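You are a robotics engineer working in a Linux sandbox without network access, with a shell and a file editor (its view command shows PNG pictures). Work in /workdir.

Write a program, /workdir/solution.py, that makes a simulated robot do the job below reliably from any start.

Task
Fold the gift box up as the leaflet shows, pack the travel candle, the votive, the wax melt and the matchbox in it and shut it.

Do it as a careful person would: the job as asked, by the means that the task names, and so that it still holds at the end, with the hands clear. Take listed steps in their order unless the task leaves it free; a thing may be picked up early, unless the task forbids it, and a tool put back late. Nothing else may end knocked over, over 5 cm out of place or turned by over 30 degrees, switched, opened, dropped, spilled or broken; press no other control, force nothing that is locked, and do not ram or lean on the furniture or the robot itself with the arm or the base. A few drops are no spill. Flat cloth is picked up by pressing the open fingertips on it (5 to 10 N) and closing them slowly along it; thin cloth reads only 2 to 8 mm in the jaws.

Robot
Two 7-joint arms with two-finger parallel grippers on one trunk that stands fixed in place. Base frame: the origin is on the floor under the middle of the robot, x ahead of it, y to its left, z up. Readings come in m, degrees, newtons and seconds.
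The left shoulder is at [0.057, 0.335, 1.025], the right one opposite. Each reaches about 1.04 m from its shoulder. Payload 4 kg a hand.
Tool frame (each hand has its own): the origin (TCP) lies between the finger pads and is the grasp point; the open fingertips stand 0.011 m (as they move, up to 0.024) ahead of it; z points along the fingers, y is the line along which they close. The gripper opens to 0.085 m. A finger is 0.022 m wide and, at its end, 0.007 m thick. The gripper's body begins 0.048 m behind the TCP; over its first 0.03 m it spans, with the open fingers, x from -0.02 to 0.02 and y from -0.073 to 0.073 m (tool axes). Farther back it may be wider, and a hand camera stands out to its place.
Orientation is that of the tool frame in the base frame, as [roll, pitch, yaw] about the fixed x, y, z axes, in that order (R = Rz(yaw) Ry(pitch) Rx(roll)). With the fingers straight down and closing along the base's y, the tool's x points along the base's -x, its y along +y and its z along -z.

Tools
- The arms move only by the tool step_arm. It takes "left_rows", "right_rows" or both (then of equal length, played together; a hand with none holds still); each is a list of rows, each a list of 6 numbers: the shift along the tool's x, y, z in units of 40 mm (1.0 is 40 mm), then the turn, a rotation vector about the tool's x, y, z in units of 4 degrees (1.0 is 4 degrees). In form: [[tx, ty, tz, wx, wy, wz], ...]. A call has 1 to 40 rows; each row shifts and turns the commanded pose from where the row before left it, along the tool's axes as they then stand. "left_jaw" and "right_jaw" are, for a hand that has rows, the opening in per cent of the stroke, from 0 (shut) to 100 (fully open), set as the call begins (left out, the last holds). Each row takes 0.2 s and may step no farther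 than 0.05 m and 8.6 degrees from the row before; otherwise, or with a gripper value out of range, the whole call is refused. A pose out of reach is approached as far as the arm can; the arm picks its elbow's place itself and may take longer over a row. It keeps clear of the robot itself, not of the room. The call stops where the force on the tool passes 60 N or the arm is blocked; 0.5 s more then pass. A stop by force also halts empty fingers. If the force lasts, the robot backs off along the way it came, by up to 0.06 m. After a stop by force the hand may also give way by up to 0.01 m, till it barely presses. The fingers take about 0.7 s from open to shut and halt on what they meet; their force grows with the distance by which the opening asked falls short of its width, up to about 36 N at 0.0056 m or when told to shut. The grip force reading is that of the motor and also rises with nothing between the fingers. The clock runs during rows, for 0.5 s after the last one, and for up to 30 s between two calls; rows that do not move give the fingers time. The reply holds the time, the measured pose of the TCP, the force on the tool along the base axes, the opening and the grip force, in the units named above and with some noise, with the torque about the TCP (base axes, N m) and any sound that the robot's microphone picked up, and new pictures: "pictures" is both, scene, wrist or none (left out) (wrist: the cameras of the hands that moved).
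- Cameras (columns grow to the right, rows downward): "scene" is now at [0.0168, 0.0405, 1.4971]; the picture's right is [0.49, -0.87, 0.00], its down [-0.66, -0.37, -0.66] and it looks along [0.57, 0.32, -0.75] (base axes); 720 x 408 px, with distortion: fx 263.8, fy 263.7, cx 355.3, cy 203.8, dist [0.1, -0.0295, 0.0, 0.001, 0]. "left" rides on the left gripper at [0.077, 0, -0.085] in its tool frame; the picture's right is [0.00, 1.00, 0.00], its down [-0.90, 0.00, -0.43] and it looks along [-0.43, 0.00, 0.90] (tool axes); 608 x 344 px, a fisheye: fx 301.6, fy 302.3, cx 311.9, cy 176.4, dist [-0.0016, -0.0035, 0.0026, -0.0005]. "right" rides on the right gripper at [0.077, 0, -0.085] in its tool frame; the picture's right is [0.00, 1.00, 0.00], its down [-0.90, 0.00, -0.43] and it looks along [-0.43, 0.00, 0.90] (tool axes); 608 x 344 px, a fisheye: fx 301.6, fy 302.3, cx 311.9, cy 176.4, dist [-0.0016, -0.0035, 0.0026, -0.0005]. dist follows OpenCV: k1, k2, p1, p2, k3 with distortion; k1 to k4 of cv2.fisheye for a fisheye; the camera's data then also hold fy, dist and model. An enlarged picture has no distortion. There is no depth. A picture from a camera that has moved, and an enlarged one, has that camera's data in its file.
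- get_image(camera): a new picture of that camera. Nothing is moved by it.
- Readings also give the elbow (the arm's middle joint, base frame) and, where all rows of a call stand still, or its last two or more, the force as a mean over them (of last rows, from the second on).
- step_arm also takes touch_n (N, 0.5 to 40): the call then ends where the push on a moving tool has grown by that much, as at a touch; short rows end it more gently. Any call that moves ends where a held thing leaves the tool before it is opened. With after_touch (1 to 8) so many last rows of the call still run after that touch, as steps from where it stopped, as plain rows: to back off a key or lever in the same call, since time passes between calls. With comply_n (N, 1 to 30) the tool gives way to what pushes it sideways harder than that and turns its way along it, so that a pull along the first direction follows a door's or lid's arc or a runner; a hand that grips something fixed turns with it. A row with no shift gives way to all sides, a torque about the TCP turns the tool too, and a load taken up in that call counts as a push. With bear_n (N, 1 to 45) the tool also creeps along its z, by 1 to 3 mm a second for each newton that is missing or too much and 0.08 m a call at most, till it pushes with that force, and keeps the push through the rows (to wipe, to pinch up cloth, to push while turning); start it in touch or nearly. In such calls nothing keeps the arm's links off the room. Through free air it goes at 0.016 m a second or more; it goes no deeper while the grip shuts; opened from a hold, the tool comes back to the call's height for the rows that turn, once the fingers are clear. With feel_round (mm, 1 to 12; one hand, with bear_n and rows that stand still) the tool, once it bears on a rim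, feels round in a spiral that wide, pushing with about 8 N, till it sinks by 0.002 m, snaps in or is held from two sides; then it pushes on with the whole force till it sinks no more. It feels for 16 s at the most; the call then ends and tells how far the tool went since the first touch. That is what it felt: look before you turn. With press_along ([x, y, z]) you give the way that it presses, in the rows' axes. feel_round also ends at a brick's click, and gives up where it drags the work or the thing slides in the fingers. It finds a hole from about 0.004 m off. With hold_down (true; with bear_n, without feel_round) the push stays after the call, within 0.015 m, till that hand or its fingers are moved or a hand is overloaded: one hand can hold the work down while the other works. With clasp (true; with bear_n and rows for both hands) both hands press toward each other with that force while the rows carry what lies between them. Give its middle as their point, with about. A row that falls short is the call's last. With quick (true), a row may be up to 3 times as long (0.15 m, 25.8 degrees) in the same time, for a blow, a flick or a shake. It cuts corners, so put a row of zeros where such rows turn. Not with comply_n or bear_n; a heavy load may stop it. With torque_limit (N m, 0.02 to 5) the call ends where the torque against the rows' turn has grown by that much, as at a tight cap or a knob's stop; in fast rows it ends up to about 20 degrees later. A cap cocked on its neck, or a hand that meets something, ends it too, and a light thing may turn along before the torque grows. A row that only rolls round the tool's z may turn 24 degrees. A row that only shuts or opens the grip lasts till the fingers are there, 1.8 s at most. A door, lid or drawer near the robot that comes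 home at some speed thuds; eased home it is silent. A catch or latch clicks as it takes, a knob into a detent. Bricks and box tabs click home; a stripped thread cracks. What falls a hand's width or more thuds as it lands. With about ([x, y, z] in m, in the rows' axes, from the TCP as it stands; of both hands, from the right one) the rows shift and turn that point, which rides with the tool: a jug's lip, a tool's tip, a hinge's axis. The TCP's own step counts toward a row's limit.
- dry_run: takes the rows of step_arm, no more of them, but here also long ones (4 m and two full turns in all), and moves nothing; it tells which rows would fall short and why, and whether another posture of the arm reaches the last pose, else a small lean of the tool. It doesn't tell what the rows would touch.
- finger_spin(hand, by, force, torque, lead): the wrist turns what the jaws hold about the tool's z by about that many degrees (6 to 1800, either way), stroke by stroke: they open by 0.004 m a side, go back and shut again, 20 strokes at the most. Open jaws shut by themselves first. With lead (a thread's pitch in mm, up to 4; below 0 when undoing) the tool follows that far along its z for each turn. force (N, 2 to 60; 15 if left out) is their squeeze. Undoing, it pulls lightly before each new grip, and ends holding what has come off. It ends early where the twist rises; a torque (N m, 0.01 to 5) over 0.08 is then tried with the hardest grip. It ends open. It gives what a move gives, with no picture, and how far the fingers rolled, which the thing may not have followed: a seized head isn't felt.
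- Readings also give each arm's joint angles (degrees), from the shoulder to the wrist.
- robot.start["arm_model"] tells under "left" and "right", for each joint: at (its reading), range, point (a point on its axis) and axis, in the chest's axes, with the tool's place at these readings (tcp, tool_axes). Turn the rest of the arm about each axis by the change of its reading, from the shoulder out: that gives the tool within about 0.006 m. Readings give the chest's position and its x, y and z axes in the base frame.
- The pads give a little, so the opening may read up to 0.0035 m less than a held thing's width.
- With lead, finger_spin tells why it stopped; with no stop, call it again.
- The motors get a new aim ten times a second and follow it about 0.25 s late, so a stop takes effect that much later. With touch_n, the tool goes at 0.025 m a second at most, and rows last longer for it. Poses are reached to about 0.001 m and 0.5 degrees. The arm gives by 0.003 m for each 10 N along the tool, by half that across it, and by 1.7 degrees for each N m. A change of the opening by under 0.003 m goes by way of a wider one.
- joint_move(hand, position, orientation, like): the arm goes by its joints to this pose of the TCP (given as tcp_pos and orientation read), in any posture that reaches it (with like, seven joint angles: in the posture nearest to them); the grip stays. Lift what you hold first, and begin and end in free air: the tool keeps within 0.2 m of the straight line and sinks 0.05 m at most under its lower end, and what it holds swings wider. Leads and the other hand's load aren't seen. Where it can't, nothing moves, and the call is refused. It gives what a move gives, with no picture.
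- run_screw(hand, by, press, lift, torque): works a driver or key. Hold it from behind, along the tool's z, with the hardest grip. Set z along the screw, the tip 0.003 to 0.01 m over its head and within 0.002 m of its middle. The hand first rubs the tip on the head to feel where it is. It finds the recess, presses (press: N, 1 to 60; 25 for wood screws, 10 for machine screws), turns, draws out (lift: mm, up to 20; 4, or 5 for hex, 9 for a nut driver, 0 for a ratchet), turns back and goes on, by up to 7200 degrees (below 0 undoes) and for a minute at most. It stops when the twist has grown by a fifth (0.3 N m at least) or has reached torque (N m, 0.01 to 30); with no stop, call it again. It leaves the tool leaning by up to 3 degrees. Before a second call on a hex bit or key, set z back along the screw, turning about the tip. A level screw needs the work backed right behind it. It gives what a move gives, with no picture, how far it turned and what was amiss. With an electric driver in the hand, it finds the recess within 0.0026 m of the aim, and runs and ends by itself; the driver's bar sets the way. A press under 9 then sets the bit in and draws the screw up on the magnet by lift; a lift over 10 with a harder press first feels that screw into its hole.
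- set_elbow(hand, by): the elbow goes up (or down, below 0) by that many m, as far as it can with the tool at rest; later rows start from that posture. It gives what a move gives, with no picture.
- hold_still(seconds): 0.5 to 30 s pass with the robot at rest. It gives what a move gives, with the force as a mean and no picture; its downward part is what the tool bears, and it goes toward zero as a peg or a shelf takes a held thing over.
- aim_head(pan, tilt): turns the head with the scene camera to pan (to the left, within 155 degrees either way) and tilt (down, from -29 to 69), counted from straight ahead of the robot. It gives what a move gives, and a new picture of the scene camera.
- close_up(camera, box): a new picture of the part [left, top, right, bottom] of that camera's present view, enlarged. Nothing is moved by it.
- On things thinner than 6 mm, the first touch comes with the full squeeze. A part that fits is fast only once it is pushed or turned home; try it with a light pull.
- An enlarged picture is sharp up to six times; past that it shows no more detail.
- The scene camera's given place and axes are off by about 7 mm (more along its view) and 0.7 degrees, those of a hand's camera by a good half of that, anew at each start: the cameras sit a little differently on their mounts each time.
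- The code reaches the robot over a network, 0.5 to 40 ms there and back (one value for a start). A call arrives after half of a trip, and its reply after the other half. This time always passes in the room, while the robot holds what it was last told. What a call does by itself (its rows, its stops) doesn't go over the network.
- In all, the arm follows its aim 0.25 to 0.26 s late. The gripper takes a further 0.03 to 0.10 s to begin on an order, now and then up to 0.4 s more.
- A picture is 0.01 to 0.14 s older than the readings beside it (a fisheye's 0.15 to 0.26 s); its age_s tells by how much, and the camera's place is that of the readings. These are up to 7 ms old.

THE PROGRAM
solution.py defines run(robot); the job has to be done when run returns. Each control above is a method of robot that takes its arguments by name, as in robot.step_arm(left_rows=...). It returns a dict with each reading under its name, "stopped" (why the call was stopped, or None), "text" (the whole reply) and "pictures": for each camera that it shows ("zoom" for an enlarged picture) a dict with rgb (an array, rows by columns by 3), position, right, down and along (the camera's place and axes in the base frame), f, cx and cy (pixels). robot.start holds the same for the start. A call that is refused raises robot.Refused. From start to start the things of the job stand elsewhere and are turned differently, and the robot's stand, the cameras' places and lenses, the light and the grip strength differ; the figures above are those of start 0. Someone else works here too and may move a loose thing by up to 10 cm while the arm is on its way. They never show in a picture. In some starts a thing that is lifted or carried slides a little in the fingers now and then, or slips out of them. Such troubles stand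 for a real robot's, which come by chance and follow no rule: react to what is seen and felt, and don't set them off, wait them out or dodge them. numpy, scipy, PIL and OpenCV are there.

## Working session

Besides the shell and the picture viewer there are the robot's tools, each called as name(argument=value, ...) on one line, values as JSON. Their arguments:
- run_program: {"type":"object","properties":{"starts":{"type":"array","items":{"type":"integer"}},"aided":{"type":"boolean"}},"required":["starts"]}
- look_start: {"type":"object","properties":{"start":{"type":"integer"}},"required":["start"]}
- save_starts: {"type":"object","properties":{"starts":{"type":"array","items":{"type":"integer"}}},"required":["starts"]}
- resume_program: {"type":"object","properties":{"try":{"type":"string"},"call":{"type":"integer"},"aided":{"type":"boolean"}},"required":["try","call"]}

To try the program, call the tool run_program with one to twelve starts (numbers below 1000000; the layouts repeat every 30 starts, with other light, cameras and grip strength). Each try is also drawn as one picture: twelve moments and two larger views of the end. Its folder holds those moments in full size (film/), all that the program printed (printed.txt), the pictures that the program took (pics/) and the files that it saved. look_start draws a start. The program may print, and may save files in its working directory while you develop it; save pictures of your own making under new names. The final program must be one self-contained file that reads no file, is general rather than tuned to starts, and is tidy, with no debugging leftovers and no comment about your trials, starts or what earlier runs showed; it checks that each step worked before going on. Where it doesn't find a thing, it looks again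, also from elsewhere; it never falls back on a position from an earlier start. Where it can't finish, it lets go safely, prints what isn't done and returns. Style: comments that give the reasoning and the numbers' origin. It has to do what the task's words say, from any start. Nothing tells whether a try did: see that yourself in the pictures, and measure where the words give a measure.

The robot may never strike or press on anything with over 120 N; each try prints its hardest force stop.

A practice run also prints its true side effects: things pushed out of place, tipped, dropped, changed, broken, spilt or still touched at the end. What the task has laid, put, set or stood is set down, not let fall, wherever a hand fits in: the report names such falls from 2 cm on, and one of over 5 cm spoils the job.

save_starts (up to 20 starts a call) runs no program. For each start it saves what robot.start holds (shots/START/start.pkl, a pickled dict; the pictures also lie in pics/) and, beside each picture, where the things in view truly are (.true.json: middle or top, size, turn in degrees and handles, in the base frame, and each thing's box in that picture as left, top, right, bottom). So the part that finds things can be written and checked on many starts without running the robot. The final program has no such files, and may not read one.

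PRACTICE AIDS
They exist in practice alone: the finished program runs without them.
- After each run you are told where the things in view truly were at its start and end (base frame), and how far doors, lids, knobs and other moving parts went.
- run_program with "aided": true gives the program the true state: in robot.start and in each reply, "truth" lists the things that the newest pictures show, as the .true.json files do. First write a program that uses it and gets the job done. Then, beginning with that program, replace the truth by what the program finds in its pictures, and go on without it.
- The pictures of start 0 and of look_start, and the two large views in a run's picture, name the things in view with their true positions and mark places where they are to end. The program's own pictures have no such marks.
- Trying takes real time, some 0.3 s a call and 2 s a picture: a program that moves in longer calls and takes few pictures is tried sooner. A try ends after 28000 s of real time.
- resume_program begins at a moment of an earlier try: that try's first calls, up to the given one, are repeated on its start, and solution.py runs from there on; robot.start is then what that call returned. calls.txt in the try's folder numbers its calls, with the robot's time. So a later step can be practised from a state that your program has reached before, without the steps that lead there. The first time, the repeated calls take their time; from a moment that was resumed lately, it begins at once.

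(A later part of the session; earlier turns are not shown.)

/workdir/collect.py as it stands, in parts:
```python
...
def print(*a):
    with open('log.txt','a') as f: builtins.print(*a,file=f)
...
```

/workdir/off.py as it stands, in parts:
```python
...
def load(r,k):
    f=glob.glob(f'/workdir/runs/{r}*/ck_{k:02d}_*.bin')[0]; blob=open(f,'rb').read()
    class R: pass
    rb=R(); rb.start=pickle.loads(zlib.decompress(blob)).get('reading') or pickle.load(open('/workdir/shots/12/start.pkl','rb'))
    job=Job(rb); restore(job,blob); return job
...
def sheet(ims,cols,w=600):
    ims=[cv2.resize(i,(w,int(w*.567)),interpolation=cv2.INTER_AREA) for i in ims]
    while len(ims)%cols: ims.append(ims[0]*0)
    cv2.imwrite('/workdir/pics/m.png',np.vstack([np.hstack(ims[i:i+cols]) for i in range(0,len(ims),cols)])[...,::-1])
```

```bash
cd /workdir && ./L 117 5 | cut -c1-260; cat src/60_*.py
```

```text
/workdir/runs/076_start117
[166 298s] STEP 5 fold_next turn in the left ears
[178 312s] hold 1.0s worker right cam -90 margin 9 holder [21.7 0.4 6.2] [-19.9 -0.1 -179.9] [-0.1 1.6 22]
[198 339s] look3 0.92 at [403 -126 180] err [0.5 -0.1] 0.1 LS=84 LFE=90 LBE=93 RS=83 RFE=88/91 RBE=95/91
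[198 339s] STEP 6 fold_next fold the front wall over and lock it
[211 362s] hold 3.5s worker left cam (-90, -180 margin 15 holder [-12.2 26.9 7.4] [6.4 -35.6 -210.4] [2 0.7 22.3]
[223 394s] STOP stopped in row 6 (left hand: the held thing left the tool; the commanded pose is now the measured one
[244 428s] look3 0.27 at [396 -131 184] err [-16 -17.5] -5.9 base=0/-17 front=64/78 top=54/39 inner=30/90 back=0/3 LS=77/86 LFE=90 LBE=93 RS=79/86 RFE=88 RBE=94/91
[248 441s] FAILED Failed('lost sight of the box' sure_look:1664 < fold_next:2194 < attempt:2204 < run:2331
[249 444s] heard: thud, thud
# ---------------------------------------------------------------------------------------------
# The folds as ways of the fingertips
# ---------------------------------------------------------------------------------------------
# A crease springs back by about half of its deepest bend, so a panel that is to stand upright is
# first laid right over. Shut fingers are 22 mm wide on their flat sides, and 14 mm thick at the
# bevelled end. The flat side lifts a cut edge by friction; the bevel would press it down.

HALF_WIDTH, HALF_THICK = 11.0, 7.0
HOVER = 70.0  # the fingertips' height between steps, well over the 38 mm walls


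def profile(points, camera, x=0.0, tilt=0.0):
    """Stances from (y, z) points in one upright plane; the hand leans toward +y."""
    return stances([(x, y, z) for y, z in points], camera, tilt, 90)


def pressing_stances(spots, tilts, leans=range(0, 360, 20), cameras=range(0, 360, 30)):
    """Stances in which the lowest corner or edge of the shut fingertips is on one of the spots."""
    poses = np.array([stance(*choice) for choice in itertools.product(spots, cameras, tilts, leans)])
    axes = tool_pose(poses, 0)[1]
    poses[:, :3] += (axes[:, :, :2] * (np.tanh(6 * axes[:, 2:, :2]) * (HALF_WIDTH, HALF_THICK))).sum(2)
    return poses


def clear_of_card(poses, states):
    """Those stances whose hand stays off the card's raised panels in all of these states."""
    points = np.vstack([Card(dict(state, x=0, y=0, z=0, yaw=0)).points() for state in states])
    tcp, axes = tool_pose(poses, 0)
    model = hand_spheres(0)
    centres = tcp[:, None] + model[:, :3] @ axes.transpose(0, 2, 1)
    gaps = cKDTree(points[points[:, 2] > 8]).query(centres)[0] - model[:, 3]
    return poses[(gaps.min(1) > 4) & ((centres[:, :, 2] - model[:, 3])[:, FINGER_SPHERES:].min(1) > 20)]


SIDES_UP = {f"{side} side": 90 for side in SIDE_NAME.values()}
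EARS_IN = {name: 90 for name in PANELS if name.endswith("ear")}
TRAY = {**SIDES_UP, **EARS_IN, "front": 90, "top": 87, "inner": 92}
FLAP_REST = 60  # the flap is left springy: only its rubbing on the front wall keeps the lid shut
LID_READY = {**TRAY, "flap": FLAP_REST, "left wing": 92, "right wing": 92}
LID_PANELS = ("back", "lid", "flap", "left wing", "right wing")


class Worker:
    """The hand that folds. Its ways are given in the fold's frame, which gives way together with the holding hand."""

    def __init__(self, scene, hand, frame, camera):
        self.scene, self.arms, self.hand, self.camera = scene, scene.arms, hand, camera
        self.holder = other(hand)
        self.origin, self.anchor, self.stand = frame, None, None

    def hold(self, pose, force):
        """Stand the holding hand on the card, and leave it pushing."""
        self.arms.go(self.holder, moved(pose, UP * 10), step=20)
        self.arms.touch(self.holder, -UP * 16)
        self.arms.press(self.holder, force, wait=6, hold_down=True)
        self.anchor, self.stand = self.arms.tip(self.holder), pose

    def frame(self):
        if self.anchor is None:
            return self.origin
        return self.origin + np.r_[(self.arms.tip(self.holder) - self.anchor)[:2], 0, 0]

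    def go(self, way, opening=None, **options):
        return self.arms.go(self.hand, stances_placed(self.frame(), way), opening, **options)

    def release(self):
        """Take the holding hand off the card."""
        if self.anchor is not None:
            self.origin, self.anchor = self.frame(), None
        self.arms.lift(self.holder, self.origin[2] + HOVER - self.arms.tip(self.holder)[2])

    def relax(self):
        self.arms.resync(self.hand)

    def lift_edge(self, hinge, length, push, top, camera):
        """Press against a flat panel's cut edge and take it along its arc, up to that angle.

        hinge is a frame whose y points out along the panel. The finger slides in on the table, as
        the edge is only 3 mm high. Where it stops tells the edge's place better than a picture does.
        """
        arms, hand = self.arms, self.hand
        inward = toward(self.frame()[3] + hinge[3] - 90)
        self.go(stances(placed(hinge, [(0, length + HALF_WIDTH + 5, z) for z in (50, 6)]), camera), wait=1)
        arms.touch(hand, -UP * 12)
        arms.bear(hand, -UP, 2, inward * 5, step=1, wait=1)
        arms.bear(hand, inward, push, wait=6)
        error = length + HALF_WIDTH + 0.5 - local(hinge, local(self.frame(), arms.tip(hand)))[1]
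        if abs(error) > 12:
            raise Blocked("the fingers missed the card's edge")
        self.origin = self.origin + np.r_[inward * error, 0]
        start = arms.stance(hand)
        arms.go(hand, [moved(start, inward * (length * (1 - np.cos(a)) + 1) + UP * length * np.sin(a))
                       for a in np.radians(np.arange(5, top + 1, 5))])


class Fold:
    """A step for two hands, in the box's frame.

    ways are the worker's whole ways, by the azimuth of its camera. holds are the stances from which
    the other hand can hold the card down. presses are that hand's second stances, if it needs any.
    result holds the angles that the step should leave, mishaps those that failures may leave, and
    least those that count as done.
    """

    opening = 0.0
    force = 28.0  # the holder's push; with the table's friction it outweighs the worker's 18 N
    presses = None
    mishaps = [{}]

    def frame(self, card):
        return card.frame()

    def held(self, card):
        """The card as it lies once it is held down."""
        return card

    def low_points(self, height=10):
        """Where the working hand comes down below that height."""
        tcp, axes = tool_pose(sampled(next(iter(self.ways.values()))), 0)
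        model = hand_spheres(0)
        centres = tcp[:, None] + model[:, :3] @ axes.transpose(0, 2, 1)
        return centres[centres[..., 2] - model[:, 3] < height]

    def done(self, card):
        return all(card[name] >= angle for name, angle in self.least.items())

    def plan(self, planner, frame, caution=0.0):
        """The margin, the worker, its camera's azimuth and the holder's stance that suit best.

        caution asks for more room between the arms.
        """
        best = (HOPELESS, None, None, None)
        sweeps = [(*planner.sweep(hand, stances_placed(frame, way), self.opening), hand, camera)
                  for hand in HANDS for camera, way in self.ways.items()]
        for margin, busy, hand, camera in sorted(sweeps, key=lambda sweep: -sweep[0]):
            if margin > best[0]:
                busy = busy + (0, 0, 0, caution)
                beside, hold = planner.best_stance(other(hand), stances_placed(frame, self.holds), busy)
                margin = min(margin, beside + caution / 2)
            if margin > best[0] and self.presses is not None:
                margin = min(margin, planner.best_stance(other(hand), stances_placed(frame, self.presses), busy[-1])[0])
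            if margin > best[0]:
                best = (margin, hand, camera, hold)
        return best


class Crease(Fold):
    """Lift a panel by its edge, get under it and bend it. With a force to press it, it is laid right over."""

    def __init__(self, name, length, push, press, spots, state):
        self.name, self.length, self.push, self.press = name, length, push, press
        self.task = f"fold up the {name}"
        self.result, self.least = ({name: 92}, {name: 60}) if press else ({name: FLAP_REST}, {name: FLAP_REST - 18})
        _, hinge, axis, outline = PANELS[name]
        middle = hinge + axis * ((outline.mean(0) - hinge) @ axis)
        self.hinge = vec(*middle[:2], 0, azimuth(np.cross(UP, axis)) - 90)
        # Places of the finger's inner corner. Let go, the lifted panel stays some 25 degrees up. The
        # corner then runs round the hinge on the panel's outer face, 6.5 mm from its edge.
        radius = length - 6.5
        self.back_off = [(length + 4, 18), (length + 0.7 * push + 4, 6)]
        self.under = [(length + 2, 3), (length - 4, 5), (0.55 * length, 0.42 * length), (0.2 * length, 0.58 * length)]
        self.over = [self.on_face(angle, radius) for angle in (100, 115, 130)]
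        self.away = [self.on_face(angle, radius + more) for angle, more in ((115, 2), (80, 6), (60, 22))]
        if press:  # the flat tip on the free edge has the longest lever
            self.over += [self.on_face(angle, radius) for angle in (145, 160, 170)] + [self.on_face(163, length + 3.5)]
            self.away = [self.on_face(angle, radius + more) for angle, more in ((150, 4), (120, 12), (100, 22))]
        self.hover = (length + 5, HOVER)
        points = [self.hover, (length + 20, 0), self.over[2], self.over[-1]]
        self.ways = {self.hinge[3] + side: self.stances(points, self.hinge[3] + side) for side in (90, -90)}
        states = [{**state, name: angle} for angle in (90, 130, 170)]
        self.holds = clear_of_card(pressing_stances(spots, (20, 28, 36)), states)

    def frame(self, card):
        return card.lid_frame() if self.name in LID_PANELS else card.frame()

    def held(self, card):
        """Pressing the lid to the table tips the tray up."""
        return card.changed({"base": -card["back"] - card["lid"]}) if self.name in LID_PANELS else card

    @staticmethod
    def on_face(angle, radius):
        return (radius * toward(angle) + THICK / 2 * toward(angle - 90))[:2] + (0, THICK / 2)

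    def stances(self, corners, camera):
        """From places of the finger's inner corner, as distances out from the hinge and up."""
        return stances(placed(self.hinge, [(0, out + HALF_WIDTH, z) for out, z in corners]), camera)

    def work(self, worker):
        camera = worker.camera
        if worker.scene.card[self.name] < 20:
            worker.lift_edge(self.hinge, self.length, self.push, 50, camera)
            worker.go(self.stances(self.back_off, camera), step=10)
            worker.relax()
        else:
            worker.go(self.stances(self.back_off, camera), step=20)
        worker.go(self.stances(self.under + self.over, camera), step=6)
        if self.press:
            worker.arms.press(worker.hand, self.press, wait=4)
        worker.go(self.stances(self.away + [self.hover], camera), step=14)


def side_crease(sx):
    """The ears meet the flat card when their wall is laid over. That stops it early and bends them outward."""
    name = SIDE_NAME[sx]
    fold = Crease(f"{name} side", SIDE_EDGE - SIDE_HINGE, 14, 40, [(-30 * sx, y, THICK) for y in (-25, 0, 25)], SIDES_UP)
    fold.result = {f"{name} side": 81, f"{name} front ear": -25, f"{name} back ear": -25}
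    return fold


def wing_crease(sx):
    return Crease(f"{SIDE_NAME[sx]} wing", WING_EDGE - WING_HINGE, 18, 20, [(-25 * sx, y, THICK) for y in (140, 170)], LID_READY)


def flap_crease():
    return Crease("flap", FLAP_EDGE - FLAP_HINGE, 18, None, [(x, 140, THICK) for x in (-25, 0, 25)], TRAY)


class Ears(Fold):
    """Sweep the two ears of a standing side wall round, and pinch them flat against its inside.

    Only the full bend leaves an ear square. One that overhangs the back wall's crease jams that wall.
    """

    opening = 44.0

    def __init__(self, sx):
        self.sx = sx
        self.task = f"turn in the {SIDE_NAME[sx]} ears"
        self.names = {sy: f"{SIDE_NAME[sx]} {end} ear" for sy, end in ((-1, "front"), (1, "back"))}
        self.result, self.least = dict.fromkeys(self.names.values(), 88), dict.fromkeys(self.names.values(), 72)
        outline = [(115, 0, HOVER), (115, 58, 8), (74, 97, 7), (52, 84, 9), (74, 0, 9)]
        points = [(sx * x, sy * y, z) for sy in (-1, 1) for x, y, z in outline]
        self.ways = {camera: stances(points, camera) for camera in (-90, 90)}
        holds = pressing_stances([(-32 * sx, 0, THICK)], (20, 28, 36))
        self.holds = clear_of_card(holds, [{**SIDES_UP, **EARS_IN}])

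    def work(self, worker):
        def go(points, opening=None, **options):
            worker.go(stances(np.multiply(points, (self.sx, sy, 1)), worker.camera), opening, **options)

        # An arc round the ear's hinge, high enough to clear the flat card. It ends in line with the wall.
        angles, radii = vec(-68, -48, -30, -14, 0), vec(39, 36, 33, 31, 29)
        arc = vec(74, EAR_HINGE, 7) + radii[:, None] * toward(90 + angles)
        for sy, name in self.names.items():
            if worker.scene.card[name] < self.least[name]:
                go([(115, 56, 52), (115, 58, 8)], 0, step=25)
                go(arc, step=14)
                # The open fingers pass to either side of the wall, and the inner one takes the ear along.
                go([(74, 89, 9)], self.opening, wait=2)
                go([(74, 40, 9)], step=8)
                go([(69.5, 38, 9)], 4, step=2, wait=2)
                go([(74, 40, 9)], self.opening, step=2)
                go([(74, 80, 9), (74, 80, 52)], step=14)
        go([(90, 40, HOVER)], 0)


class Front(Fold):
    """Raise the front wall, roll the inner wall over it, pinch the two together and press the tabs home."""

    task = "fold the front wall over and lock it"
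    result, least = {"front": 89, "top": 87, "inner": 92, **dict.fromkeys([*SIDES_UP, "left front ear", "right front ear"], 89)}, {"front": 75}
    mishaps = [{"front": 52, "top": 54, "inner": inner} for inner in (10, 30, 55)] + [{"front": 45, "top": 36, "inner": 8}, {}]
    opening = 34.0  # spread out, the two walls span 40 mm; in less than that the inner one can't spring up
    # Places of the shut fingers' inner corner. The inner wall is lifted first and then pushed on, which
    # raises the front wall too. Pushed down into the box, it gets a crease that an open finger can bend.
    back_off = [(-133, 32), (-148, 20), (-148, 5)]
    roll = [(-132, 5), (-125, 15), (-114, 31), (-100, 44), (-88, 51), (-73, 56), (-58, 57), (-45, 54), (-40, 48), (-38, 42),
            (-30, 38), (-18, 36), (-19, 20), (-22, 4)]
    unroll = [(-20, 35), (-30, 72), (-118, 72)]
    # Places of the open hand's outer fingertip, and its lean away from the box. That finger raises the front
    # wall while the inner one turns the inner wall down. An open finger curls up at a few newtons on
    # its back; leaning so, both are loaded on their pads.
    straddle = [(-150, 55, 35), (-108, 33, 35), (-88, 28, 35), (-74, 25, 35), (-66, 23, 35), (-66, 21, 20), (-66, 16, 6)]

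    def __init__(self):
        points = [(-155, HOVER), (-160, 5), (-100, 50), (-30, 36), (-31, 10), (-129, HOVER)]
        # The hand rolls with its flat side and then turns a quarter, to close across the wall.
        self.ways = {(camera, spun): np.vstack([profile(points, camera), self.astride(spun), profile([(-53, 4)], spun), self.aside(spun)])
                     for camera in (-90, 90) for spun in (camera + 90, camera - 90)}
        spots = [(x, y, THICK) for x, y in ((-18, 36), (0, 38), (18, 36))]
        self.holds = clear_of_card(pressing_stances(spots, (20, 28, 36)), [TRAY])
        # The presser lays its 22 mm edge across the wall's ridge; a corner would slide off it.
        self.presses = np.vstack([pressing_stances([(54 * sx, -57, WALL_HEIGHT)], (30, 36, 42), [lean], (lean - 90, lean + 90))
                                  for sx in (-1, 1) for lean in 90 - 90 * sx + vec(-30, -15, 0, 15, 30)])

    def plan(self, planner, frame, caution=0.0):
        """These ways suit a wall that faces to the robot's left or right, within 35 degrees."""
        return super().plan(planner, frame, caution) if abs(wrap(2 * frame[3])) < 70 else (HOPELESS, None, None, None)

    def astride(self, camera):
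        return np.array([stance((0, *vec(y, z) + self.opening / 2 * toward(tilt)[:2]), camera, tilt, -90) for y, z, tilt in self.straddle])

    @staticmethod
    def aside(camera, z=10):
        """The pinch's last stance. It lies off the middle, toward the camera, to leave room for the presser."""
        return profile([(-EAR_HINGE, z)], camera, 28 * toward(camera)[0])

    def work(self, worker):
        arms, hand, card = worker.arms, worker.hand, worker.scene.card
        camera, spun = worker.camera

        def go(corners, **options):
            worker.go(profile(np.subtract(corners, (HALF_WIDTH, 0)), camera), **options)

        if card["front"] + card["top"] + card["inner"] < 20:
            worker.lift_edge(vec(0, -102, 0, 180), 36.5, 10, 70, camera)
            go(self.back_off[:1], step=12)
        if card["front"] < 40:
            go(self.back_off[1:], step=12)
            worker.relax()
            go(self.roll, step=8)
        go(self.unroll if card["front"] < 40 else self.unroll[-1:], step=15)
        worker.relax()
        worker.go(self.astride(spun)[:1], self.opening)
        worker.go(self.astride(spun)[1:], step=5)
        # The wall's edge sticks to the pad until it hangs 50 degrees down, so the fingers narrow before they sink.
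        # The tabs scrape over the floor. They jam there if the wall is pushed on its face, which also
        # pushes it down; so the inner finger goes to the floor between them and pushes the cut edge.
        worker.go(profile([(-53, 13), (-52.5, 3)], spun), 28, step=3)
        arms.press(hand, 6, wait=3)
        worker.go(profile([(-56, 3)], spun), 20, step=3, wait=1)
        worker.go(profile([(-EAR_HINGE, 4)], spun), 5, step=2, wait=4)
        if arms.width(hand) < 16:  # the two walls and the ears between them are 10 mm thick
            worker.go(np.vstack([profile([(-EAR_HINGE, 10)], spun), self.aside(spun)]), 13, step=6)
            arms.grip(hand, 8)
            self.press_home(worker)
        arms.grip(hand, self.opening, wait=2)
        worker.go(self.aside(spun, HOVER + 10), step=20)

    def press_home(self, worker):
        """The other hand presses on the wall's top until the tabs click into their slots."""
        arms, presser = worker.arms, worker.holder
        worker.release()
        planner = worker.scene.planner(worker.scene.card.changed(self.result))
        pose = worker.scene.planner().best_stance(presser, stances_placed(worker.frame(), self.presses), arms.spheres(worker.hand))[1]
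        planner.travel({presser: moved(pose, UP * 22)}, stay=[worker.hand])
        arms.touch(presser, -UP * 26)
        for force in (18, 32, 44):
            arms.press(presser, force, wait=6)
        arms.lift(presser, 40)


# A hand that leans back this far gets its fingertip behind the lid, with its knuckle just clear of it.
# It turns a knuckle to the lid: on its flat sides the lid's end would catch under the camera or the plug.
LID_TILT = 36.0
LID_MISHAPS = [{"back": back, "lid": lid} for back in range(0, 91, 15) for lid in range(0, 100, 8)]


def leaning_at(y, z, tilt=LID_TILT):
    """A stance that leans back from the box, by the place of the fingertips' front edge."""
    tip = vec(y, z) + HALF_THICK * toward(-tilt)[:2]
    return stance((0, tip[0], max(tip[1], 1.5 + HALF_THICK * np.sin(np.radians(tilt)))), 0, tilt, 90)


def behind_lid(back, lid, distance, tilt=LID_TILT):
    """The leaning stance whose front edge is on the lid's outer face, that far from its hinge."""
    return leaning_at(*lid_point(back, lid, distance) + THICK / 2 * toward(back + lid - 90)[:2], tilt)


def behind_wall(*angles):
    """Leaning stances on the back wall's outer face, 7 mm from its top."""
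    return [behind_lid(angle, 0, -7) for angle in angles]


def facing(camera, poses):
    return np.c_[np.array(poses)[:, :5], np.full(len(poses), camera)]


class Back(Fold):
    """Stand the lid up, carry the back wall up by friction on the lid's foot, and then push the wall itself.

    The lid's crease is the weaker by a third, so a push far up the lid bends only that.
    """

    result, least, mishaps = {"back": 44, "lid": 36}, {"back": 30, "lid": 0}, LID_MISHAPS
    wall = [leaning_at(125, 20), leaning_at(112, 0)] + behind_wall(22, 40, 55, 70, 84)
    away = behind_wall(70, 50) + [leaning_at(125, 20), leaning_at(170, 40), leaning_at(190, 110)]

    def __init__(self, task, length, state):
        self.task, self.length = task, length
        self.end, back = LID_HINGE + length, state.get("back", 2)
        # The fingertip stays near the lid's end until the lid is steeper than the hand, and then goes down it.
        self.rise = [leaning_at(self.end + 14, z) for z in (50, 0)] + [leaning_at(self.end - 22, 0)]
        self.rise += [behind_lid(back + 2, lid - back, length - short) for lid, short in ((17, 26), (32, 26), (47, 24), (62, 22), (77, 25))]
        self.rise += [behind_lid(back, lid - back, distance) for lid, distance in ((91, 80), (92, 22), (88, 12))]
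        self.carry = [behind_lid(*place) for place in ((back, 86 - back, 10), (17, 80, 11), (30, 76, 12), (45, 70, 12), (56, 66, 12))]
        self.rise.append(moved(self.carry[0], EY * 2))
        self.ways = {(camera, spun): np.vstack([profile([(self.end + 16, HOVER), (self.end + 16, 5)], camera),
                                                facing(spun, [*self.rise[1::2], self.wall[-1], self.away[-1]])])
                     for camera in (-90, 90) for spun in (camera + 90, camera - 90)}
        # At the very end the lid may lean on the holding hand; its crease gives at about 1 N.
        states = [{**state, "back": back, "lid": lid} for back, lid in ((2, 90), (30, 80), (50, 68), (70, 42))]
        spots = [(x, y, THICK) for x in (-25, 0, 25) for y in (-20, -6, 8)]
        self.holds = clear_of_card(pressing_stances(spots, (20, 28, 36)), states)

    def work(self, worker):
        arms, hand, card = worker.arms, worker.hand, worker.scene.card
        camera, spun = worker.camera
        inward = toward(worker.frame()[3] - 90)
        if lid_point(card["back"], card["lid"], self.length)[1] < 22:
            worker.lift_edge(vec(0, 85, 0, 0), self.end - 85, 6, 45, camera)
            worker.go(profile([(self.end - 25, 100), (self.end + 5, 65), (self.end + 25, 45)], camera), step=15)
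            worker.relax()
        worker.go(facing(spun, self.rise), step=14)
        arms.bear(hand, inward, 8, wait=5)
        felt = local(worker.frame(), arms.stance(hand)[:3]) - self.carry[0][:3]
        worker.go(facing(spun, [moved(pose, felt) for pose in self.carry[1:] + self.carry[2:3]]), step=4)
        worker.go(facing(spun, self.wall[:1]), step=8)
        worker.relax()
        worker.go(facing(spun, self.wall[1:]), step=6)
        arms.bear(hand, inward, 12, wait=4)
        worker.go(facing(spun, self.away), step=14)


class LayBack(Fold):
    """Lay the lid back on the table, where its flap and wings can be creased."""

    task = "lay the lid back"
    result, least, mishaps = {"back": 10, "lid": 13}, {"back": 0, "lid": 0}, LID_MISHAPS
    arc = [(50, 200), (50, 148)] + [(BACK_HINGE, 4) + (radius * toward(angle))[:2] - (HALF_WIDTH, 0) for angle, radius in
                                    ((75, 142), (60, 142), (45, 142), (30, 142), (15, 140), (3, 138))]

    def __init__(self):
        self.ways = {camera: profile(self.arc[::2] + [(190, 3), (120, 3)], camera) for camera in (-90, 0, 180)}
        spots = [(x, y, THICK) for x in (-25, 0, 25) for y in (-12, 8)]
        self.holds = clear_of_card(pressing_stances(spots, (20, 28, 36)), [{**TRAY, **Back.result}])

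    def done(self, card):
        return card["back"] + card["lid"] < 36

    def work(self, worker):
        worker.go(profile(self.arc + [(180, 30), (120, 34)], worker.camera), step=15)
        worker.go(profile([(120, 5)], worker.camera), step=6)
        worker.arms.press(worker.hand, 15, wait=3)
        worker.go(profile([(130, HOVER + 10)], worker.camera), step=20)


def on_lid(back, lid, distance, tilt):
    """The leaning stance whose fingertips are pressed 2 mm into the lid, with their middle that far from its hinge."""
    lift = THICK / 2 + HALF_THICK * abs(np.sin(np.radians(back + lid + tilt))) - 2
    return stance((0, *lid_point(back, lid, distance) + lift * toward(back + lid - 90)[:2]), 0, tilt, 90)


class Shut(Fold):
    """Push the back wall up and the lid over, while the other hand stands on the front wall and tucks the flap in."""

    task = "shut the lid"
    result, least, mishaps = {"back": 88, "lid": 93, "flap": 85}, {"back": 75, "lid": 82}, LID_MISHAPS
    force = 20.0
    # A push 22 mm up the lid raises the back wall first. The finger must not slide up, or it lifts the box's back.
    entry = [leaning_at(190, HOVER), leaning_at(150, 48)]
    entry += [behind_lid(*place, 22) for place in ((45, 42), (58, 36), (72, 32), (84, 32), (86, 44))]
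    entry += [on_lid(*place) for place in ((91, 50, 24, 32), (91, 57, 32, 29), (91, 63, 42, 27))]
    # The lid's way on, and how much of its lean the holding hand keeps. That hand rocks upright to bend the
    # flap in, lets it slide down behind the wall, and leans out again to let the lid's edge by.
    tuck = [(on_lid(*place), share) for *place, share in ((91, 63, 42, 27, 0.6), (91, 67, 43, 27, 0), (91, 77, 46, 24, 0),
                                                           (91, 82, 48, 21, 0.2), (91, 87, 48, 18, 0.4), (91, 87, 48, 18, 1))]
    flush = on_lid(91, 90, 48, 16)
    seat = -63.0  # from here the upright holder's 11 mm reach 4 mm past the wall's inner face

    def __init__(self):
        self.ways = {camera: facing(camera, [*self.entry[::3], self.flush]) for camera in (0, 180)}
        self.holds = np.array([stance((x, self.seat, WALL_HEIGHT), -90, tilt, lean)
                               for x in (-25, 0, 25) for tilt, lean in ((28, -90), (32, -120), (32, -60))])

    def take_seat(self, worker):
        """The holder has to stand right to 2 mm, which pictures can't tell. Its slanting fingertips rest
        on the wall's outer edge, though, and so stand 1 mm lower for each 1.9 mm that they are too far out."""
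        inward = toward(worker.origin[3] + 90)
        for _ in range(3):
            out = 1.9 * (WALL_HEIGHT - 0.2 - local(worker.origin, worker.anchor)[2])
            if abs(out) < 1.2:
                break
            worker.arms.lift(worker.holder, worker.stand[2] + 10 - worker.anchor[2])
            worker.hold(moved(worker.stand, inward * np.clip(out, -6, 6)), self.force)
        worker.origin = worker.origin + np.r_[inward * (local(worker.origin, worker.anchor)[1] - self.seat), 0]

    def work(self, worker):
        arms, hand, camera = worker.arms, worker.hand, worker.camera
        self.take_seat(worker)

        def follows():
            """Whether the lid has come along; the arm gives 3 mm to its spring."""
            return arms.tip(hand)[2] - arms.stance(hand)[2] < 7

        worker.go(facing(camera, self.entry[1:]), step=4)
        if follows():
            leaning_out = arms.stance(worker.holder)
            for pose, share in self.tuck:
                arms.move({hand: stances_placed(worker.frame(), facing(camera, [pose])),
                           worker.holder: leaning_out * (1, 1, 1, share, share, 1)}, step=2)
        if follows():
            worker.release()
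            worker.go(facing(camera, [self.flush]), step=1, wait=2)
            arms.shift(hand, UP * 15, step=3)
            arms.shift(hand, UP * 60, step=12)
        else:  # let it up while the box is still held, as it springs back hard enough to shove the box
            worker.go(facing(camera, self.entry[::-1]), step=8)
```

View /workdir/runs/076_start117/film.png

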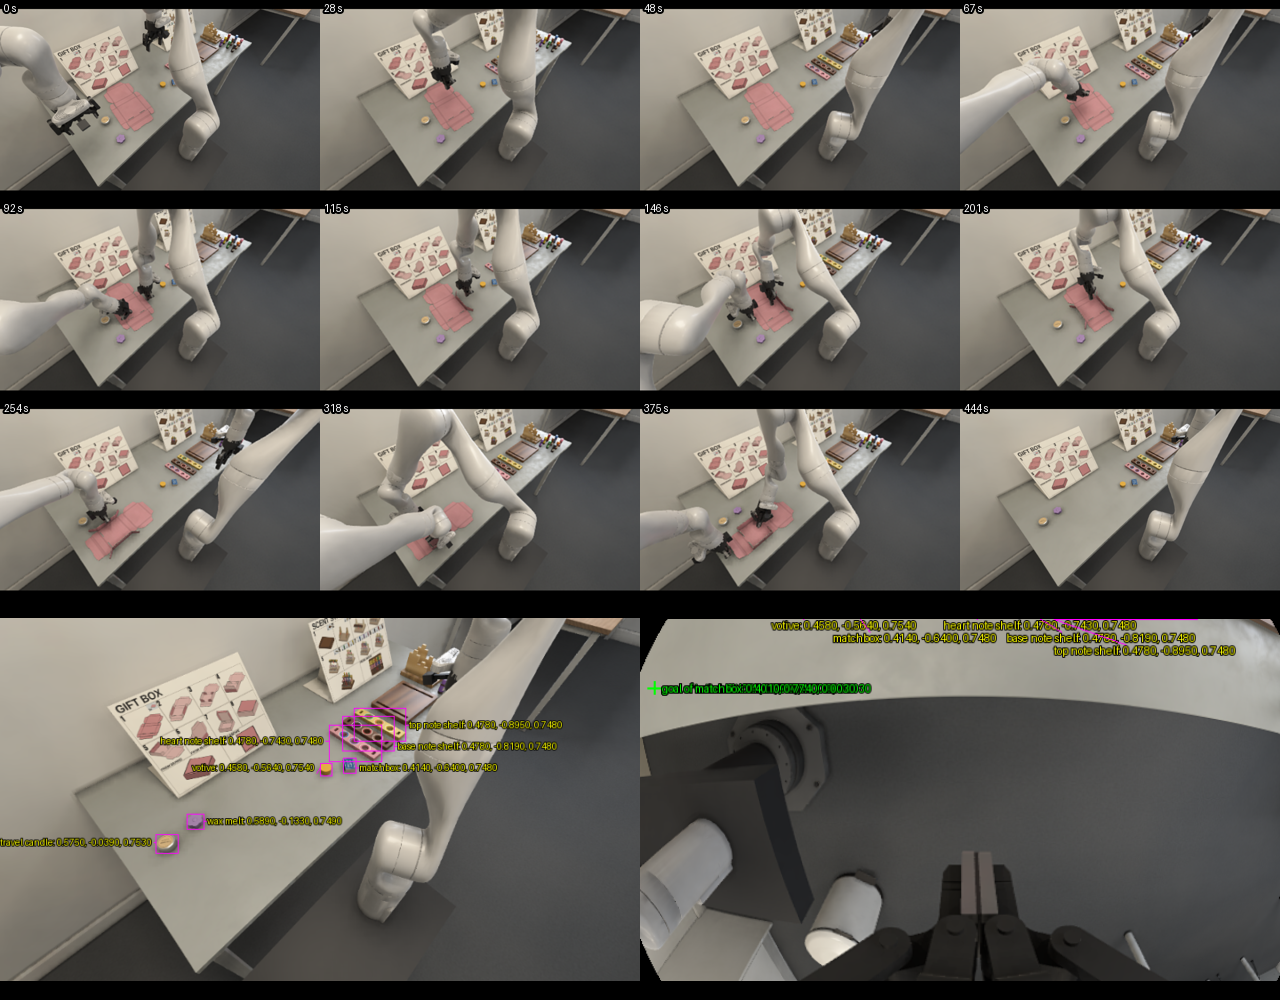

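```bash
cd /workdir && cat x3.py; ls runs/076_start117/pics | tail -8; python3 - <<'E'
import pickle,numpy as np
C=pickle.load(open('/workdir/runs/076_start117/calls.pkl','rb'))
print(C[0] if isinstance(C,list) else type(C))
E
sed -n 212,250p runs/076_start117/calls.txt | cut -c1-200
```

```text
_init=Job.__init__
def __init__(job,robot):
    _init(job,robot)
    trace=tracer(job,['front','top','inner'],('zoom',)); go=Worker.go; w=Front.work
    def split(self,way,opening=None,**o):
        r=go(self,way,opening,**o)
        if o.get('step') in (8,5,3,2): trace('T%d'%o['step'])
        return r
    def work(self,worker):
        Worker.go=split
        try: return w(self,worker)
        finally: Worker.go=go
    Front.work=work
Job.__init__=__init__
279_right.json
279_right.png
280_zoom.json
280_zoom.png
282_zoom.json
282_zoom.png
285_zoom.json
285_zoom.png
(1, ['survey:1550', 'travel:957'], {'left_tcp_pos': [0.3599, 0.5969, 1.0775], 'left_orientation': [-179.4, -0.3, 82.9], 'left_wrist_force': [0.2, 0.7, 0.2], 'left_gripper_width': 0.0851, 'left_gripper_force': 0.1, 'right_tcp_pos': [0.1487, -0.7294, 1.0721], 'right_orientation': [179.9, -0.3, -90.1], 'right_wrist_force': [-0.2, -0.3, -0.5], 'right_gripper_width': 0.0848, 'right_gripper_force': 0.1})
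212 363.9 s step_arm
213 365.4 s step_arm
214 367.1 s step_arm
215 369.0 s step_arm
216 372.3 s step_arm
217 373.2 s step_arm
218 374.6 s step_arm
219 381.1 s step_arm
220 384.0 s step_arm
221 387.3 s step_arm
222 392.8 s step_arm
223 394.4 s step_arm
224 395.3 s step_arm
225 396.6 s step_arm
226 398.2 s step_arm
227 400.2 s step_arm
228 402.1 s step_arm
229 403.4 s step_arm
230 404.7 s step_arm
231 405.4 s step_arm
232 414.2 s step_arm
233 415.4 s step_arm
234 418.4 s step_arm
235 420.4 s step_arm
236 422.3 s step_arm
237 424.2 s step_arm
238 425.1 s step_arm
239 425.9 s step_arm
240 427.2 s step_arm
241 428.5 s step_arm
242 428.5 s get_image
243 428.6 s get_image
244 428.6 s close_up
245 435.2 s step_arm
246 435.3 s close_up
247 441.0 s step_arm
248 441.0 s close_up
249 443.8 s step_arm
```

```bash
cd /workdir && cat > C <<'E'
#!/usr/bin/env python3
import pickle,sys,glob,numpy as np
f=sorted(glob.glob(f'/workdir/runs/*_start{sys.argv[1]}/calls.pkl'))[-1] if '_' not in sys.argv[1] else f'/workdir/runs/{sys.argv[1]}/calls.pkl'
a,b=int(sys.argv[2]),int(sys.argv[3])
for n,who,r in pickle.load(open(f,'rb')):
    if a<=n<=b and r:
        print(n,'<'.join(who)[:44].ljust(44),*[f"{h[0].upper()} {np.round(np.array(r[h+'_tcp_pos'])*1000).astype(int).tolist()} F{np.round(r[h+'_wrist_force']).astype(int).tolist()} w{r[h+'_gripper_width']*1000:.0f}".replace(', ',',') for h in ('left','right')])
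E
chmod +x C; ./C 117 211 249; python3 - <<'E'
exec(open('/workdir/off.py').read())
import glob
fs=sorted(glob.glob('/workdir/runs/076_start117/pics/*.png'))[-5:]
print(fs); sheet([cv2.imread(f)[...,::-1] for f in fs],3,520)
E
```

```text
212 work:1308<lift_edge:1085                     L [405,30,770] F[0,0,0] w0 R [418,-166,766] F[2,1,26] w0
213 lift_edge:1086<touch:766                     L [404,30,764] F[-1,0,0] w0 R [418,-166,766] F[2,1,27] w0
214 lift_edge:1087<bear:771                      L [404,25,764] F[0,1,3] w0 R [417,-166,766] F[3,1,26] w0
215 lift_edge:1088<bear:771                      L [404,23,764] F[0,11,6] w0 R [417,-166,766] F[1,0,26] w0
216 work:1308<lift_edge:1094                     L [405,-5,798] F[0,3,2] w0 R [417,-168,766] F[1,-3,28] w0
217 fold_next:2187<work:1309                     L [403,10,795] F[-1,0,0] w0 R [417,-168,766] F[0,-2,28] w0
218 fold_next:2187<work:1311                     L [403,26,768] F[0,1,0] w0 R [417,-168,766] F[1,-3,28] w0
219 fold_next:2187<work:1313                     L [401,-99,769] F[1,-2,1] w0 R [417,-168,766] F[0,-2,28] w0
220 fold_next:2187<work:1314                     L [403,0,836] F[0,0,-1] w0 R [417,-167,766] F[1,-2,27] w0
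221 fold_next:2187<work:1316                     L [403,22,823] F[0,1,0] w34 R [417,-167,766] F[1,-1,26] w0
222 fold_next:2187<work:1317                     L [402,-76,782] F[0,0,2] w34 R [417,-167,766] F[1,-1,26] w0
223 fold_next:2187<work:1321                     L [403,-75,776] F[0,0,1] w28 R [417,-167,766] F[2,-1,27] w0
224 fold_next:2187<work:1321                     L [403,-75,767] F[0,0,2] w28 R [417,-167,766] F[1,-1,27] w0
225 press:776<bear:771                           L [403,-75,766] F[1,0,5] w28 R [417,-167,766] F[1,-1,27] w0
226 fold_next:2187<work:1323                     L [403,-71,767] F[0,-1,5] w20 R [417,-167,766] F[1,0,28] w0
227 fold_next:2187<work:1324                     L [403,-67,767] F[3,-3,3] w9 R [417,-167,766] F[0,-1,26] w0
228 fold_next:2187<work:1326                     L [427,-68,771] F[-2,-3,0] w13 R [417,-167,766] F[0,0,28] w0
229 work:1327<grip:762                           L [427,-66,770] F[-2,-1,0] w9 R [417,-167,766] F[0,-1,28] w0
230 release:1072<lift:783                        L [430,-66,771] F[-1,1,0] w9 R [414,-168,817] F[-1,0,0] w0
231 release:1072<lift:783                        L [430,-66,771] F[1,0,0] w9 R [413,-167,829] F[0,1,0] w0
232 press_home:1338<travel:957                   L [430,-66,771] F[0,0,0] w9 R [321,-73,845] F[0,0,0] w0
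233 press_home:1338<travel:957                   L [430,-66,771] F[1,0,0] w9 R [338,-67,822] F[0,0,0] w0
234 press_home:1339<touch:766                    L [430,-66,771] F[0,0,0] w9 R [338,-68,802] F[0,0,1] w0
235 press:776<bear:771                           L [430,-66,771] F[1,0,-1] w9 R [338,-67,801] F[0,-2,18] w0
236 press:776<bear:771                           L [430,-66,771] F[2,0,1] w9 R [338,-68,801] F[1,1,32] w0
237 press:776<bear:771                           L [430,-66,771] F[0,0,-1] w9 R [337,-68,801] F[2,2,41] w0
238 press_home:1342<lift:783                     L [430,-66,771] F[0,0,0] w9 R [334,-72,822] F[1,0,1] w0
239 press_home:1342<lift:783                     L [430,-66,771] F[0,0,-1] w9 R [334,-72,842] F[0,0,0] w0
240 work:1329<grip:762                           L [430,-66,771] F[1,-1,1] w34 R [334,-72,842] F[-1,0,0] w0
241 fold_next:2187<work:1330                     L [430,-65,840] F[-1,0,-1] w35 R [334,-72,842] F[0,0,1] w0
245 park:893<travel:957                          L [338,619,984] F[0,1,1] w36 R [334,-72,842] F[-1,-1,0] w0
247 park:893<travel:957                          L [338,619,984] F[-1,0,0] w36 R [200,-740,985] F[0,0,-1] w0
['/workdir/runs/076_start117/pics/278_left.png', '/workdir/runs/076_start117/pics/279_right.png', '/workdir/runs/076_start117/pics/280_zoom.png', '/workdir/runs/076_start117/pics/282_zoom.png', '/workdir/runs/076_start117/pics/285_zoom.png']
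```

View /workdir/pics/m.png

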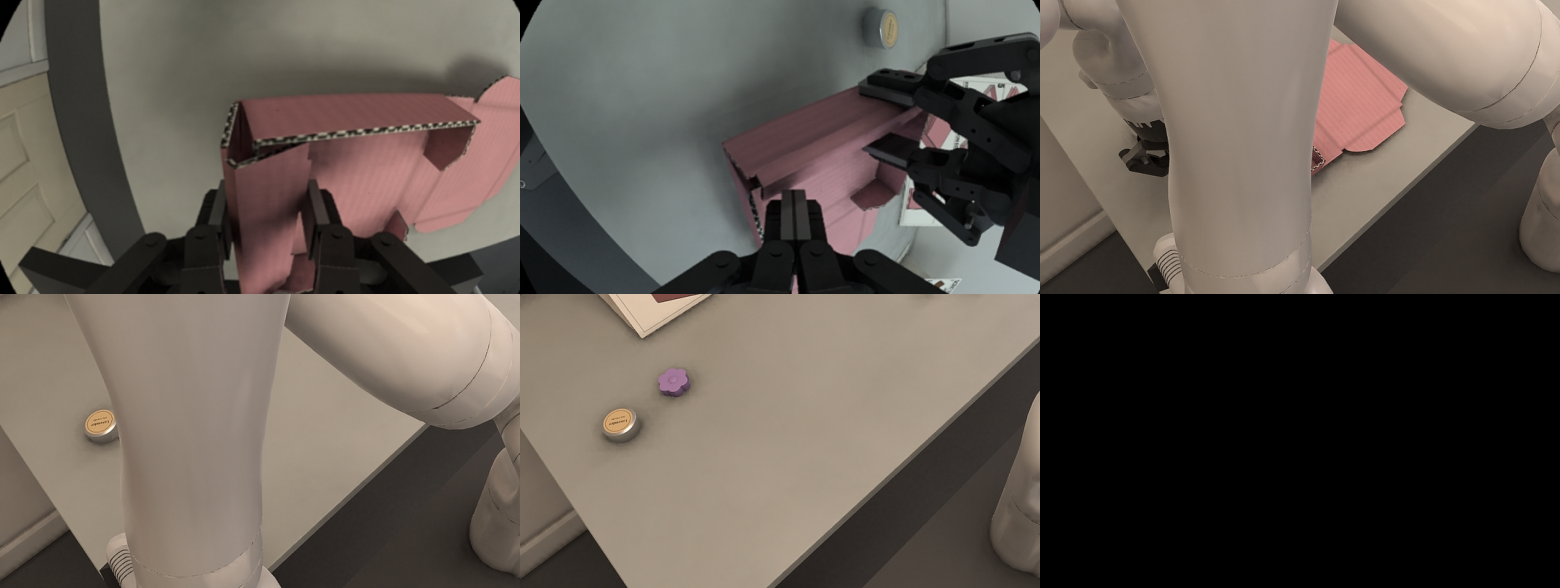

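```bash
cd /workdir && cat dev.py | head -120; for s in 98 100 101 103 104 106 107 112 113 116 117 119; do echo "$s: $(grep -h 'heard' runs/076_start$s/printed.txt | tr '\n' ' ')"; done
```

```text
import builtins, pickle, time, traceback, zlib, base64, os
np.set_printoptions(suppress=True, precision=1, linewidth=200)
def log(*a):
    with open('log.txt','a') as f: builtins.print(f'[{ROBOT.n} {ROBOT.time:.0f}s]' if ROBOT else '',*a,file=f)
ROBOT=None
TRUE_NAME={'front wall':'front','wall top':'top','inner wall':'inner','back wall':'back','lid flap':'flap','left lid wing':'left wing','right lid wing':'right wing'}
TRUTH={}
def note(r):
    tr=r.get('truth') or []
    if isinstance(tr,dict): tr=tr.get('things',tr)
    fresh={t['name']:t for t in tr}; TRUTH.update(fresh); return fresh
def true_values(T):
    v={TRUE_NAME.get(n[9:],n[9:]):t['now'] for n,t in T.items() if 'now' in t and n.startswith('gift box')}
    b=T.get('gift box')
    if b: v.update(x=b['centre'][0]*1000,y=b['centre'][1]*1000,z=740.,yaw=b['yaw'],base=-b['tilt'])
    return v
def abbr(n): return n if ' ' not in n else ''.join(w[0] for w in n.split()).upper()
def short(v): return ' '.join(f"{abbr(n)}={a:.0f}" for n,a in v.items())
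def versus(card):
    t=true_values(TRUTH); out=[]
    if 'x' in t: out.append(f"at {card.frame()[[0,1,3]].round()} err {local(card.frame(),(t['x'],t['y'],740))[:2]} {wrap(t['yaw']-card['yaw']):.1f}")
    else: out.append(f"at {card.frame()}")
    out+=[f"{abbr(n)}={card[n]:.0f}"+(f"/{t[n]:.0f}" if n in t and abs(t[n]-card[n])>2.5 else '') for n in PANELS if abs(card[n])>2 or abs(t.get(n,0))>2]
    return ' '.join(out)
VIEWS=[]; CALLS=[]
def spy(robot):
    class R:
        def __getattr__(s,n):
            f=getattr(robot,n)
            if not callable(f) or n=='Refused': return f
            def call(**k):
                r=f(**k); s.n+=1; s.fresh=note(r) or s.fresh; s.time=r.get('time',s.time)
                for l in r['text'].split('\n'):
                    if l.startswith('heard') or 'out of reach' in l and n!='set_elbow': log('   ',l[:150])
                if 'left_tcp_pos' in r: CALLS.append((s.n,[f'{f.name}:{f.lineno}' for f in traceback.extract_stack() if f.name not in('call','g','move','go','shift')][-2:],{q:r[q] for q in r if q.endswith(('tcp_pos','orientation','force','width'))}))
                if n in('set_elbow','joint_move'): log('    '+n,k['hand'])
                for h in HANDS:
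                    if f'{h}_joint angles' in r and (r[f'{h}_joint angles'][5]<0)!=s.flip[h]: s.flip[h]^=True; log('    FLIP',h,r[f'{h}_joint angles'],[f.name for f in traceback.extract_stack()][-6:-1])
                if r.get('stopped') and 'changed' not in r['stopped']: log('    STOP',r['stopped'][:150])
                return r
            return call
    r=R(); r.n=0; r.flip=dict.fromkeys(HANDS,False); r.fresh=note(robot.start); r.time=robot.start['time']; return r
_view=Scene.view
def view(self,camera,picture=None):
    v=_view(self,camera,picture); P=dict(v.picture); P['rgb']=cv2.imencode('.png',np.asarray(P['rgb']))[1]
    VIEWS.append(dict(n=self.robot.n,cam=camera,pic=P,mount=v.mount,error=v.error.copy(),bulk=np.vstack([self.arms.spheres(h) for h in HANDS]),truth=dict(TRUTH),fresh=list(self.robot.fresh),card=self.card and dict(self.card.values)))
    return v
Scene.view=view
def hook(cls,name,after):
    f=getattr(cls,name)
    def g(self,*a,**k):
        t=time.process_time(); r=f(self,*a,**k); after(self,r,time.process_time()-t,*a,**k); return r
    setattr(cls,name,g)
def things_text(sc):
    return ' '.join(f"{abbr(n)}{(vec(*TRUTH[n]['centre'])*1000-t.foot)[:2] if n in TRUTH else t.foot[:2]}" for n,t in sc.things.items())
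hook(Scene,'look',lambda s,r,t,cams,changed=None:log(f"  look{len(cams)}{' preview' if len(cams)==3 and not changed and r>.7 else ''} {r:.2f}",versus(s.card)))
hook(Scene,'survey',lambda s,r,t:log(f"  survey {t:.1f}s",versus(s.card),things_text(s)))
hook(Scene,'calibrate',lambda s,r,t,h:log(f"  calib {r} {t:.1f}s",versus(s.card)))
hook(Stager,'working_place',lambda s,r,t,f:log(f"  stageplan {t:.1f}s goal",r,[round(s.margin(r,x)) for x in f]))
hook(Handler,'pick',lambda s,r,t,name,hand,*a,**k:log(f"  pick {name} {hand}",r and (r[0].foot,name in TRUTH and (vec(*TRUTH[name]['centre'])*1000-r[0].foot)[:2],r[1][3:]),round(s.arms.width(hand),1)))
hook(Handler,'lower',lambda s,r,t,hand,thing,grasp,foot,turned:log(f"  set_down {thing.name} {foot} high {r:.1f}"))
hook(Handler,'sag',lambda s,r,t,hand,thing:r>5 and log(f"  sag {r:.1f}"))
hook(Handler,'find_again',lambda s,r,t,name,hand:log(f"  find_again {name}",things_text(s.scene)))
hook(Job,'take_hold',lambda s,r,t,fold,c:log(f"  hold {t:.1f}s worker {r.hand} cam {r.camera} margin {LAST[0]:.0f} holder",local(r.frame(),s.arms.tip(other(r.hand))),s.arms.stance(other(r.hand))[3:],s.arms.force(other(r.hand))))
LAST=[0]
hook(Shut,'take_seat',lambda s,r,t,w:log("  seat",local(w.origin,w.anchor),'moved',local(w.origin,w.stand[:3]),'true' ,'gift box' in TRUTH and local(Card(true_values(TRUTH)).frame(),w.anchor)))
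def _lies(s,r,t,hand,thing):
    d=VIEWS[-1]; seen=find_thing(View({**d['pic'],'rgb':cv2.imdecode(d['pic']['rgb'],1)},d['cam'],d['mount'],d['error'].copy(),d['bulk']),thing.name,s.scene.ground,thing.foot,130,1.0)
    log('  lies',r,seen and (seen.foot-thing.foot)[:2],thing.name in TRUTH and (vec(*TRUTH[thing.name]['centre'])*1000-thing.foot)[:2])
hook(Handler,'lies_at',_lies)
hook(Fold,'plan',lambda s,r,t,*a:LAST.__setitem__(0,r[0]))
def state(job):
    sc=job.scene; w=sc.wide; g=dict(sc.ground.__dict__); g.pop('view'); grid=g.pop('grid')
    return zlib.compress(pickle.dumps(dict(errors=sc.errors,card=sc.card.values,folds=[f.task for f in job.folds],calibrated=sc.calibrated,opening=job.arms.opening,ground=g,reading={k:v for k,v in job.arms.reading.items() if k not in ("pictures","truth")},
        things={n:(t.foot,t.heading) for n,t in sc.things.items()},packed={n:(t.foot,t.heading) for n,t in sc.packed.items()},
        wide={**w.picture,'rgb':cv2.imencode('.jpg',np.asarray(w.picture['rgb']))[1]})))
def restore(job,blob):
    d=pickle.loads(zlib.decompress(blob)); sc=job.scene
    sc.errors=d['errors']; sc.card=Card(d['card']); sc.errors={k:v[:6] for k,v in sc.errors.items()}; sc.calibrated=d.get('calibrated',[]); by={f.task:f for f in job.folds}; job.folds=[by[t] for t in d.get('folds',by)]; job.arms.opening=d['opening']; job.arms.resync(*HANDS)
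    sc.things={n:Thing(n,*v) for n,v in d['things'].items()}; sc.packed={n:Thing(n,*v) for n,v in d['packed'].items()}
    sc.wide=View({**d['wide'],'rgb':cv2.imdecode(d['wide']['rgb'],1)},'scene',np.eye(3),sc.errors['scene'],np.zeros((0,4)))
    g=sc.ground=TableMap.__new__(TableMap); g.__dict__.update(d['ground']); g.view=sc.wide; g.grid=plane_grid(vec(500,-100,g.level),900,5.)
    job.stager=Stager(sc,job.handler)
RESUME=None; UNTIL=99; EXPERIMENT=None
def run(robot):
    global ROBOT
    robot=ROBOT=spy(robot); job=Job(robot); first=0; steps=job.steps()
    if RESUME: first,robot.n,blob=RESUME; restore(job,base64.b64decode(blob))
    try:
        if EXPERIMENT: EXPERIMENT(job)
        else:
          for k,step in list(enumerate(steps))[first:UNTIL]:
            log('STEP',k,step.__name__,job.left_to_do()[0]); job.attempt(step)
            open(f'ck_{k+1:02d}_{robot.n}.bin','wb').write(state(job))
          log('ALL DONE')
    except Exception as e:
        log('FAILED',repr(e)[:150],' < '.join(f'{f.name}:{f.lineno}' for f in traceback.extract_tb(e.__traceback__)[::-1] if f.name!='g'))
        if job.scene.ground and job.scene.ground.points is not None: open(f'ck_99_{robot.n}.bin','wb').write(state(job))
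    pickle.dump(VIEWS,open('views.pkl','wb')); pickle.dump(CALLS,open('calls.pkl','wb'))
    if not EXPERIMENT: job.withdraw()
def tracer(job,names,cams=('zoom',)):
    """log the true state after every move"""
    sc,arms=job.scene,job.arms
    def trace(tag=''):
        seen={}
        for c in cams:
            sc.close_up(placed(sc.card.frame(),(0,30,30)),170) if c=='zoom' else sc.view(c)
            seen.update(ROBOT.fresh)
        t=true_values(TRUTH); f=true_values(seen); F=vec(t['x'],t['y'],740,t['yaw']); R=turn_about(UP,F[3])
        log(tag,' '.join(f"{h[0].upper()}{local(F,arms.tip(h))}F{(arms.force(h)@R).round()}" for h in HANDS if arms.tip(h)[2]<900),f"w{arms.width('left'):.1f},{arms.width('right'):.1f} g{max(arms.reading[h+'_gripper_force'] for h in HANDS if arms.width(h)>=max(map(arms.width,HANDS))):.0f}",
            ' '.join(f"{abbr(n)}={t[n]:.0f}"+'?'*(n not in f) for n in names if n in t),'box',local(sc.card.frame(),F[:3])[:2],round(wrap(F[3]-sc.card['yaw']),1))
    return trace
def traced(job,cls,names,cams=('zoom',),meth='work'):
    trace=tracer(job,names,cams); w=getattr(cls,meth); m=Arms.move
    def work(self,*a,**k):
        def move(s,*a,**k):
            r=m(s,*a,**k); fr=[f for f in traceback.extract_stack() if f.name not in('move','go','shift','g','bear','touch','grip','lift')][-1]; trace(f'{fr.name}:{fr.lineno}'); return r
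        Arms.move=move
98: 
100: 
101: 
103: 
104: 
106: 
107: 
112: 
113: 
116: 
117: 
119: 
```

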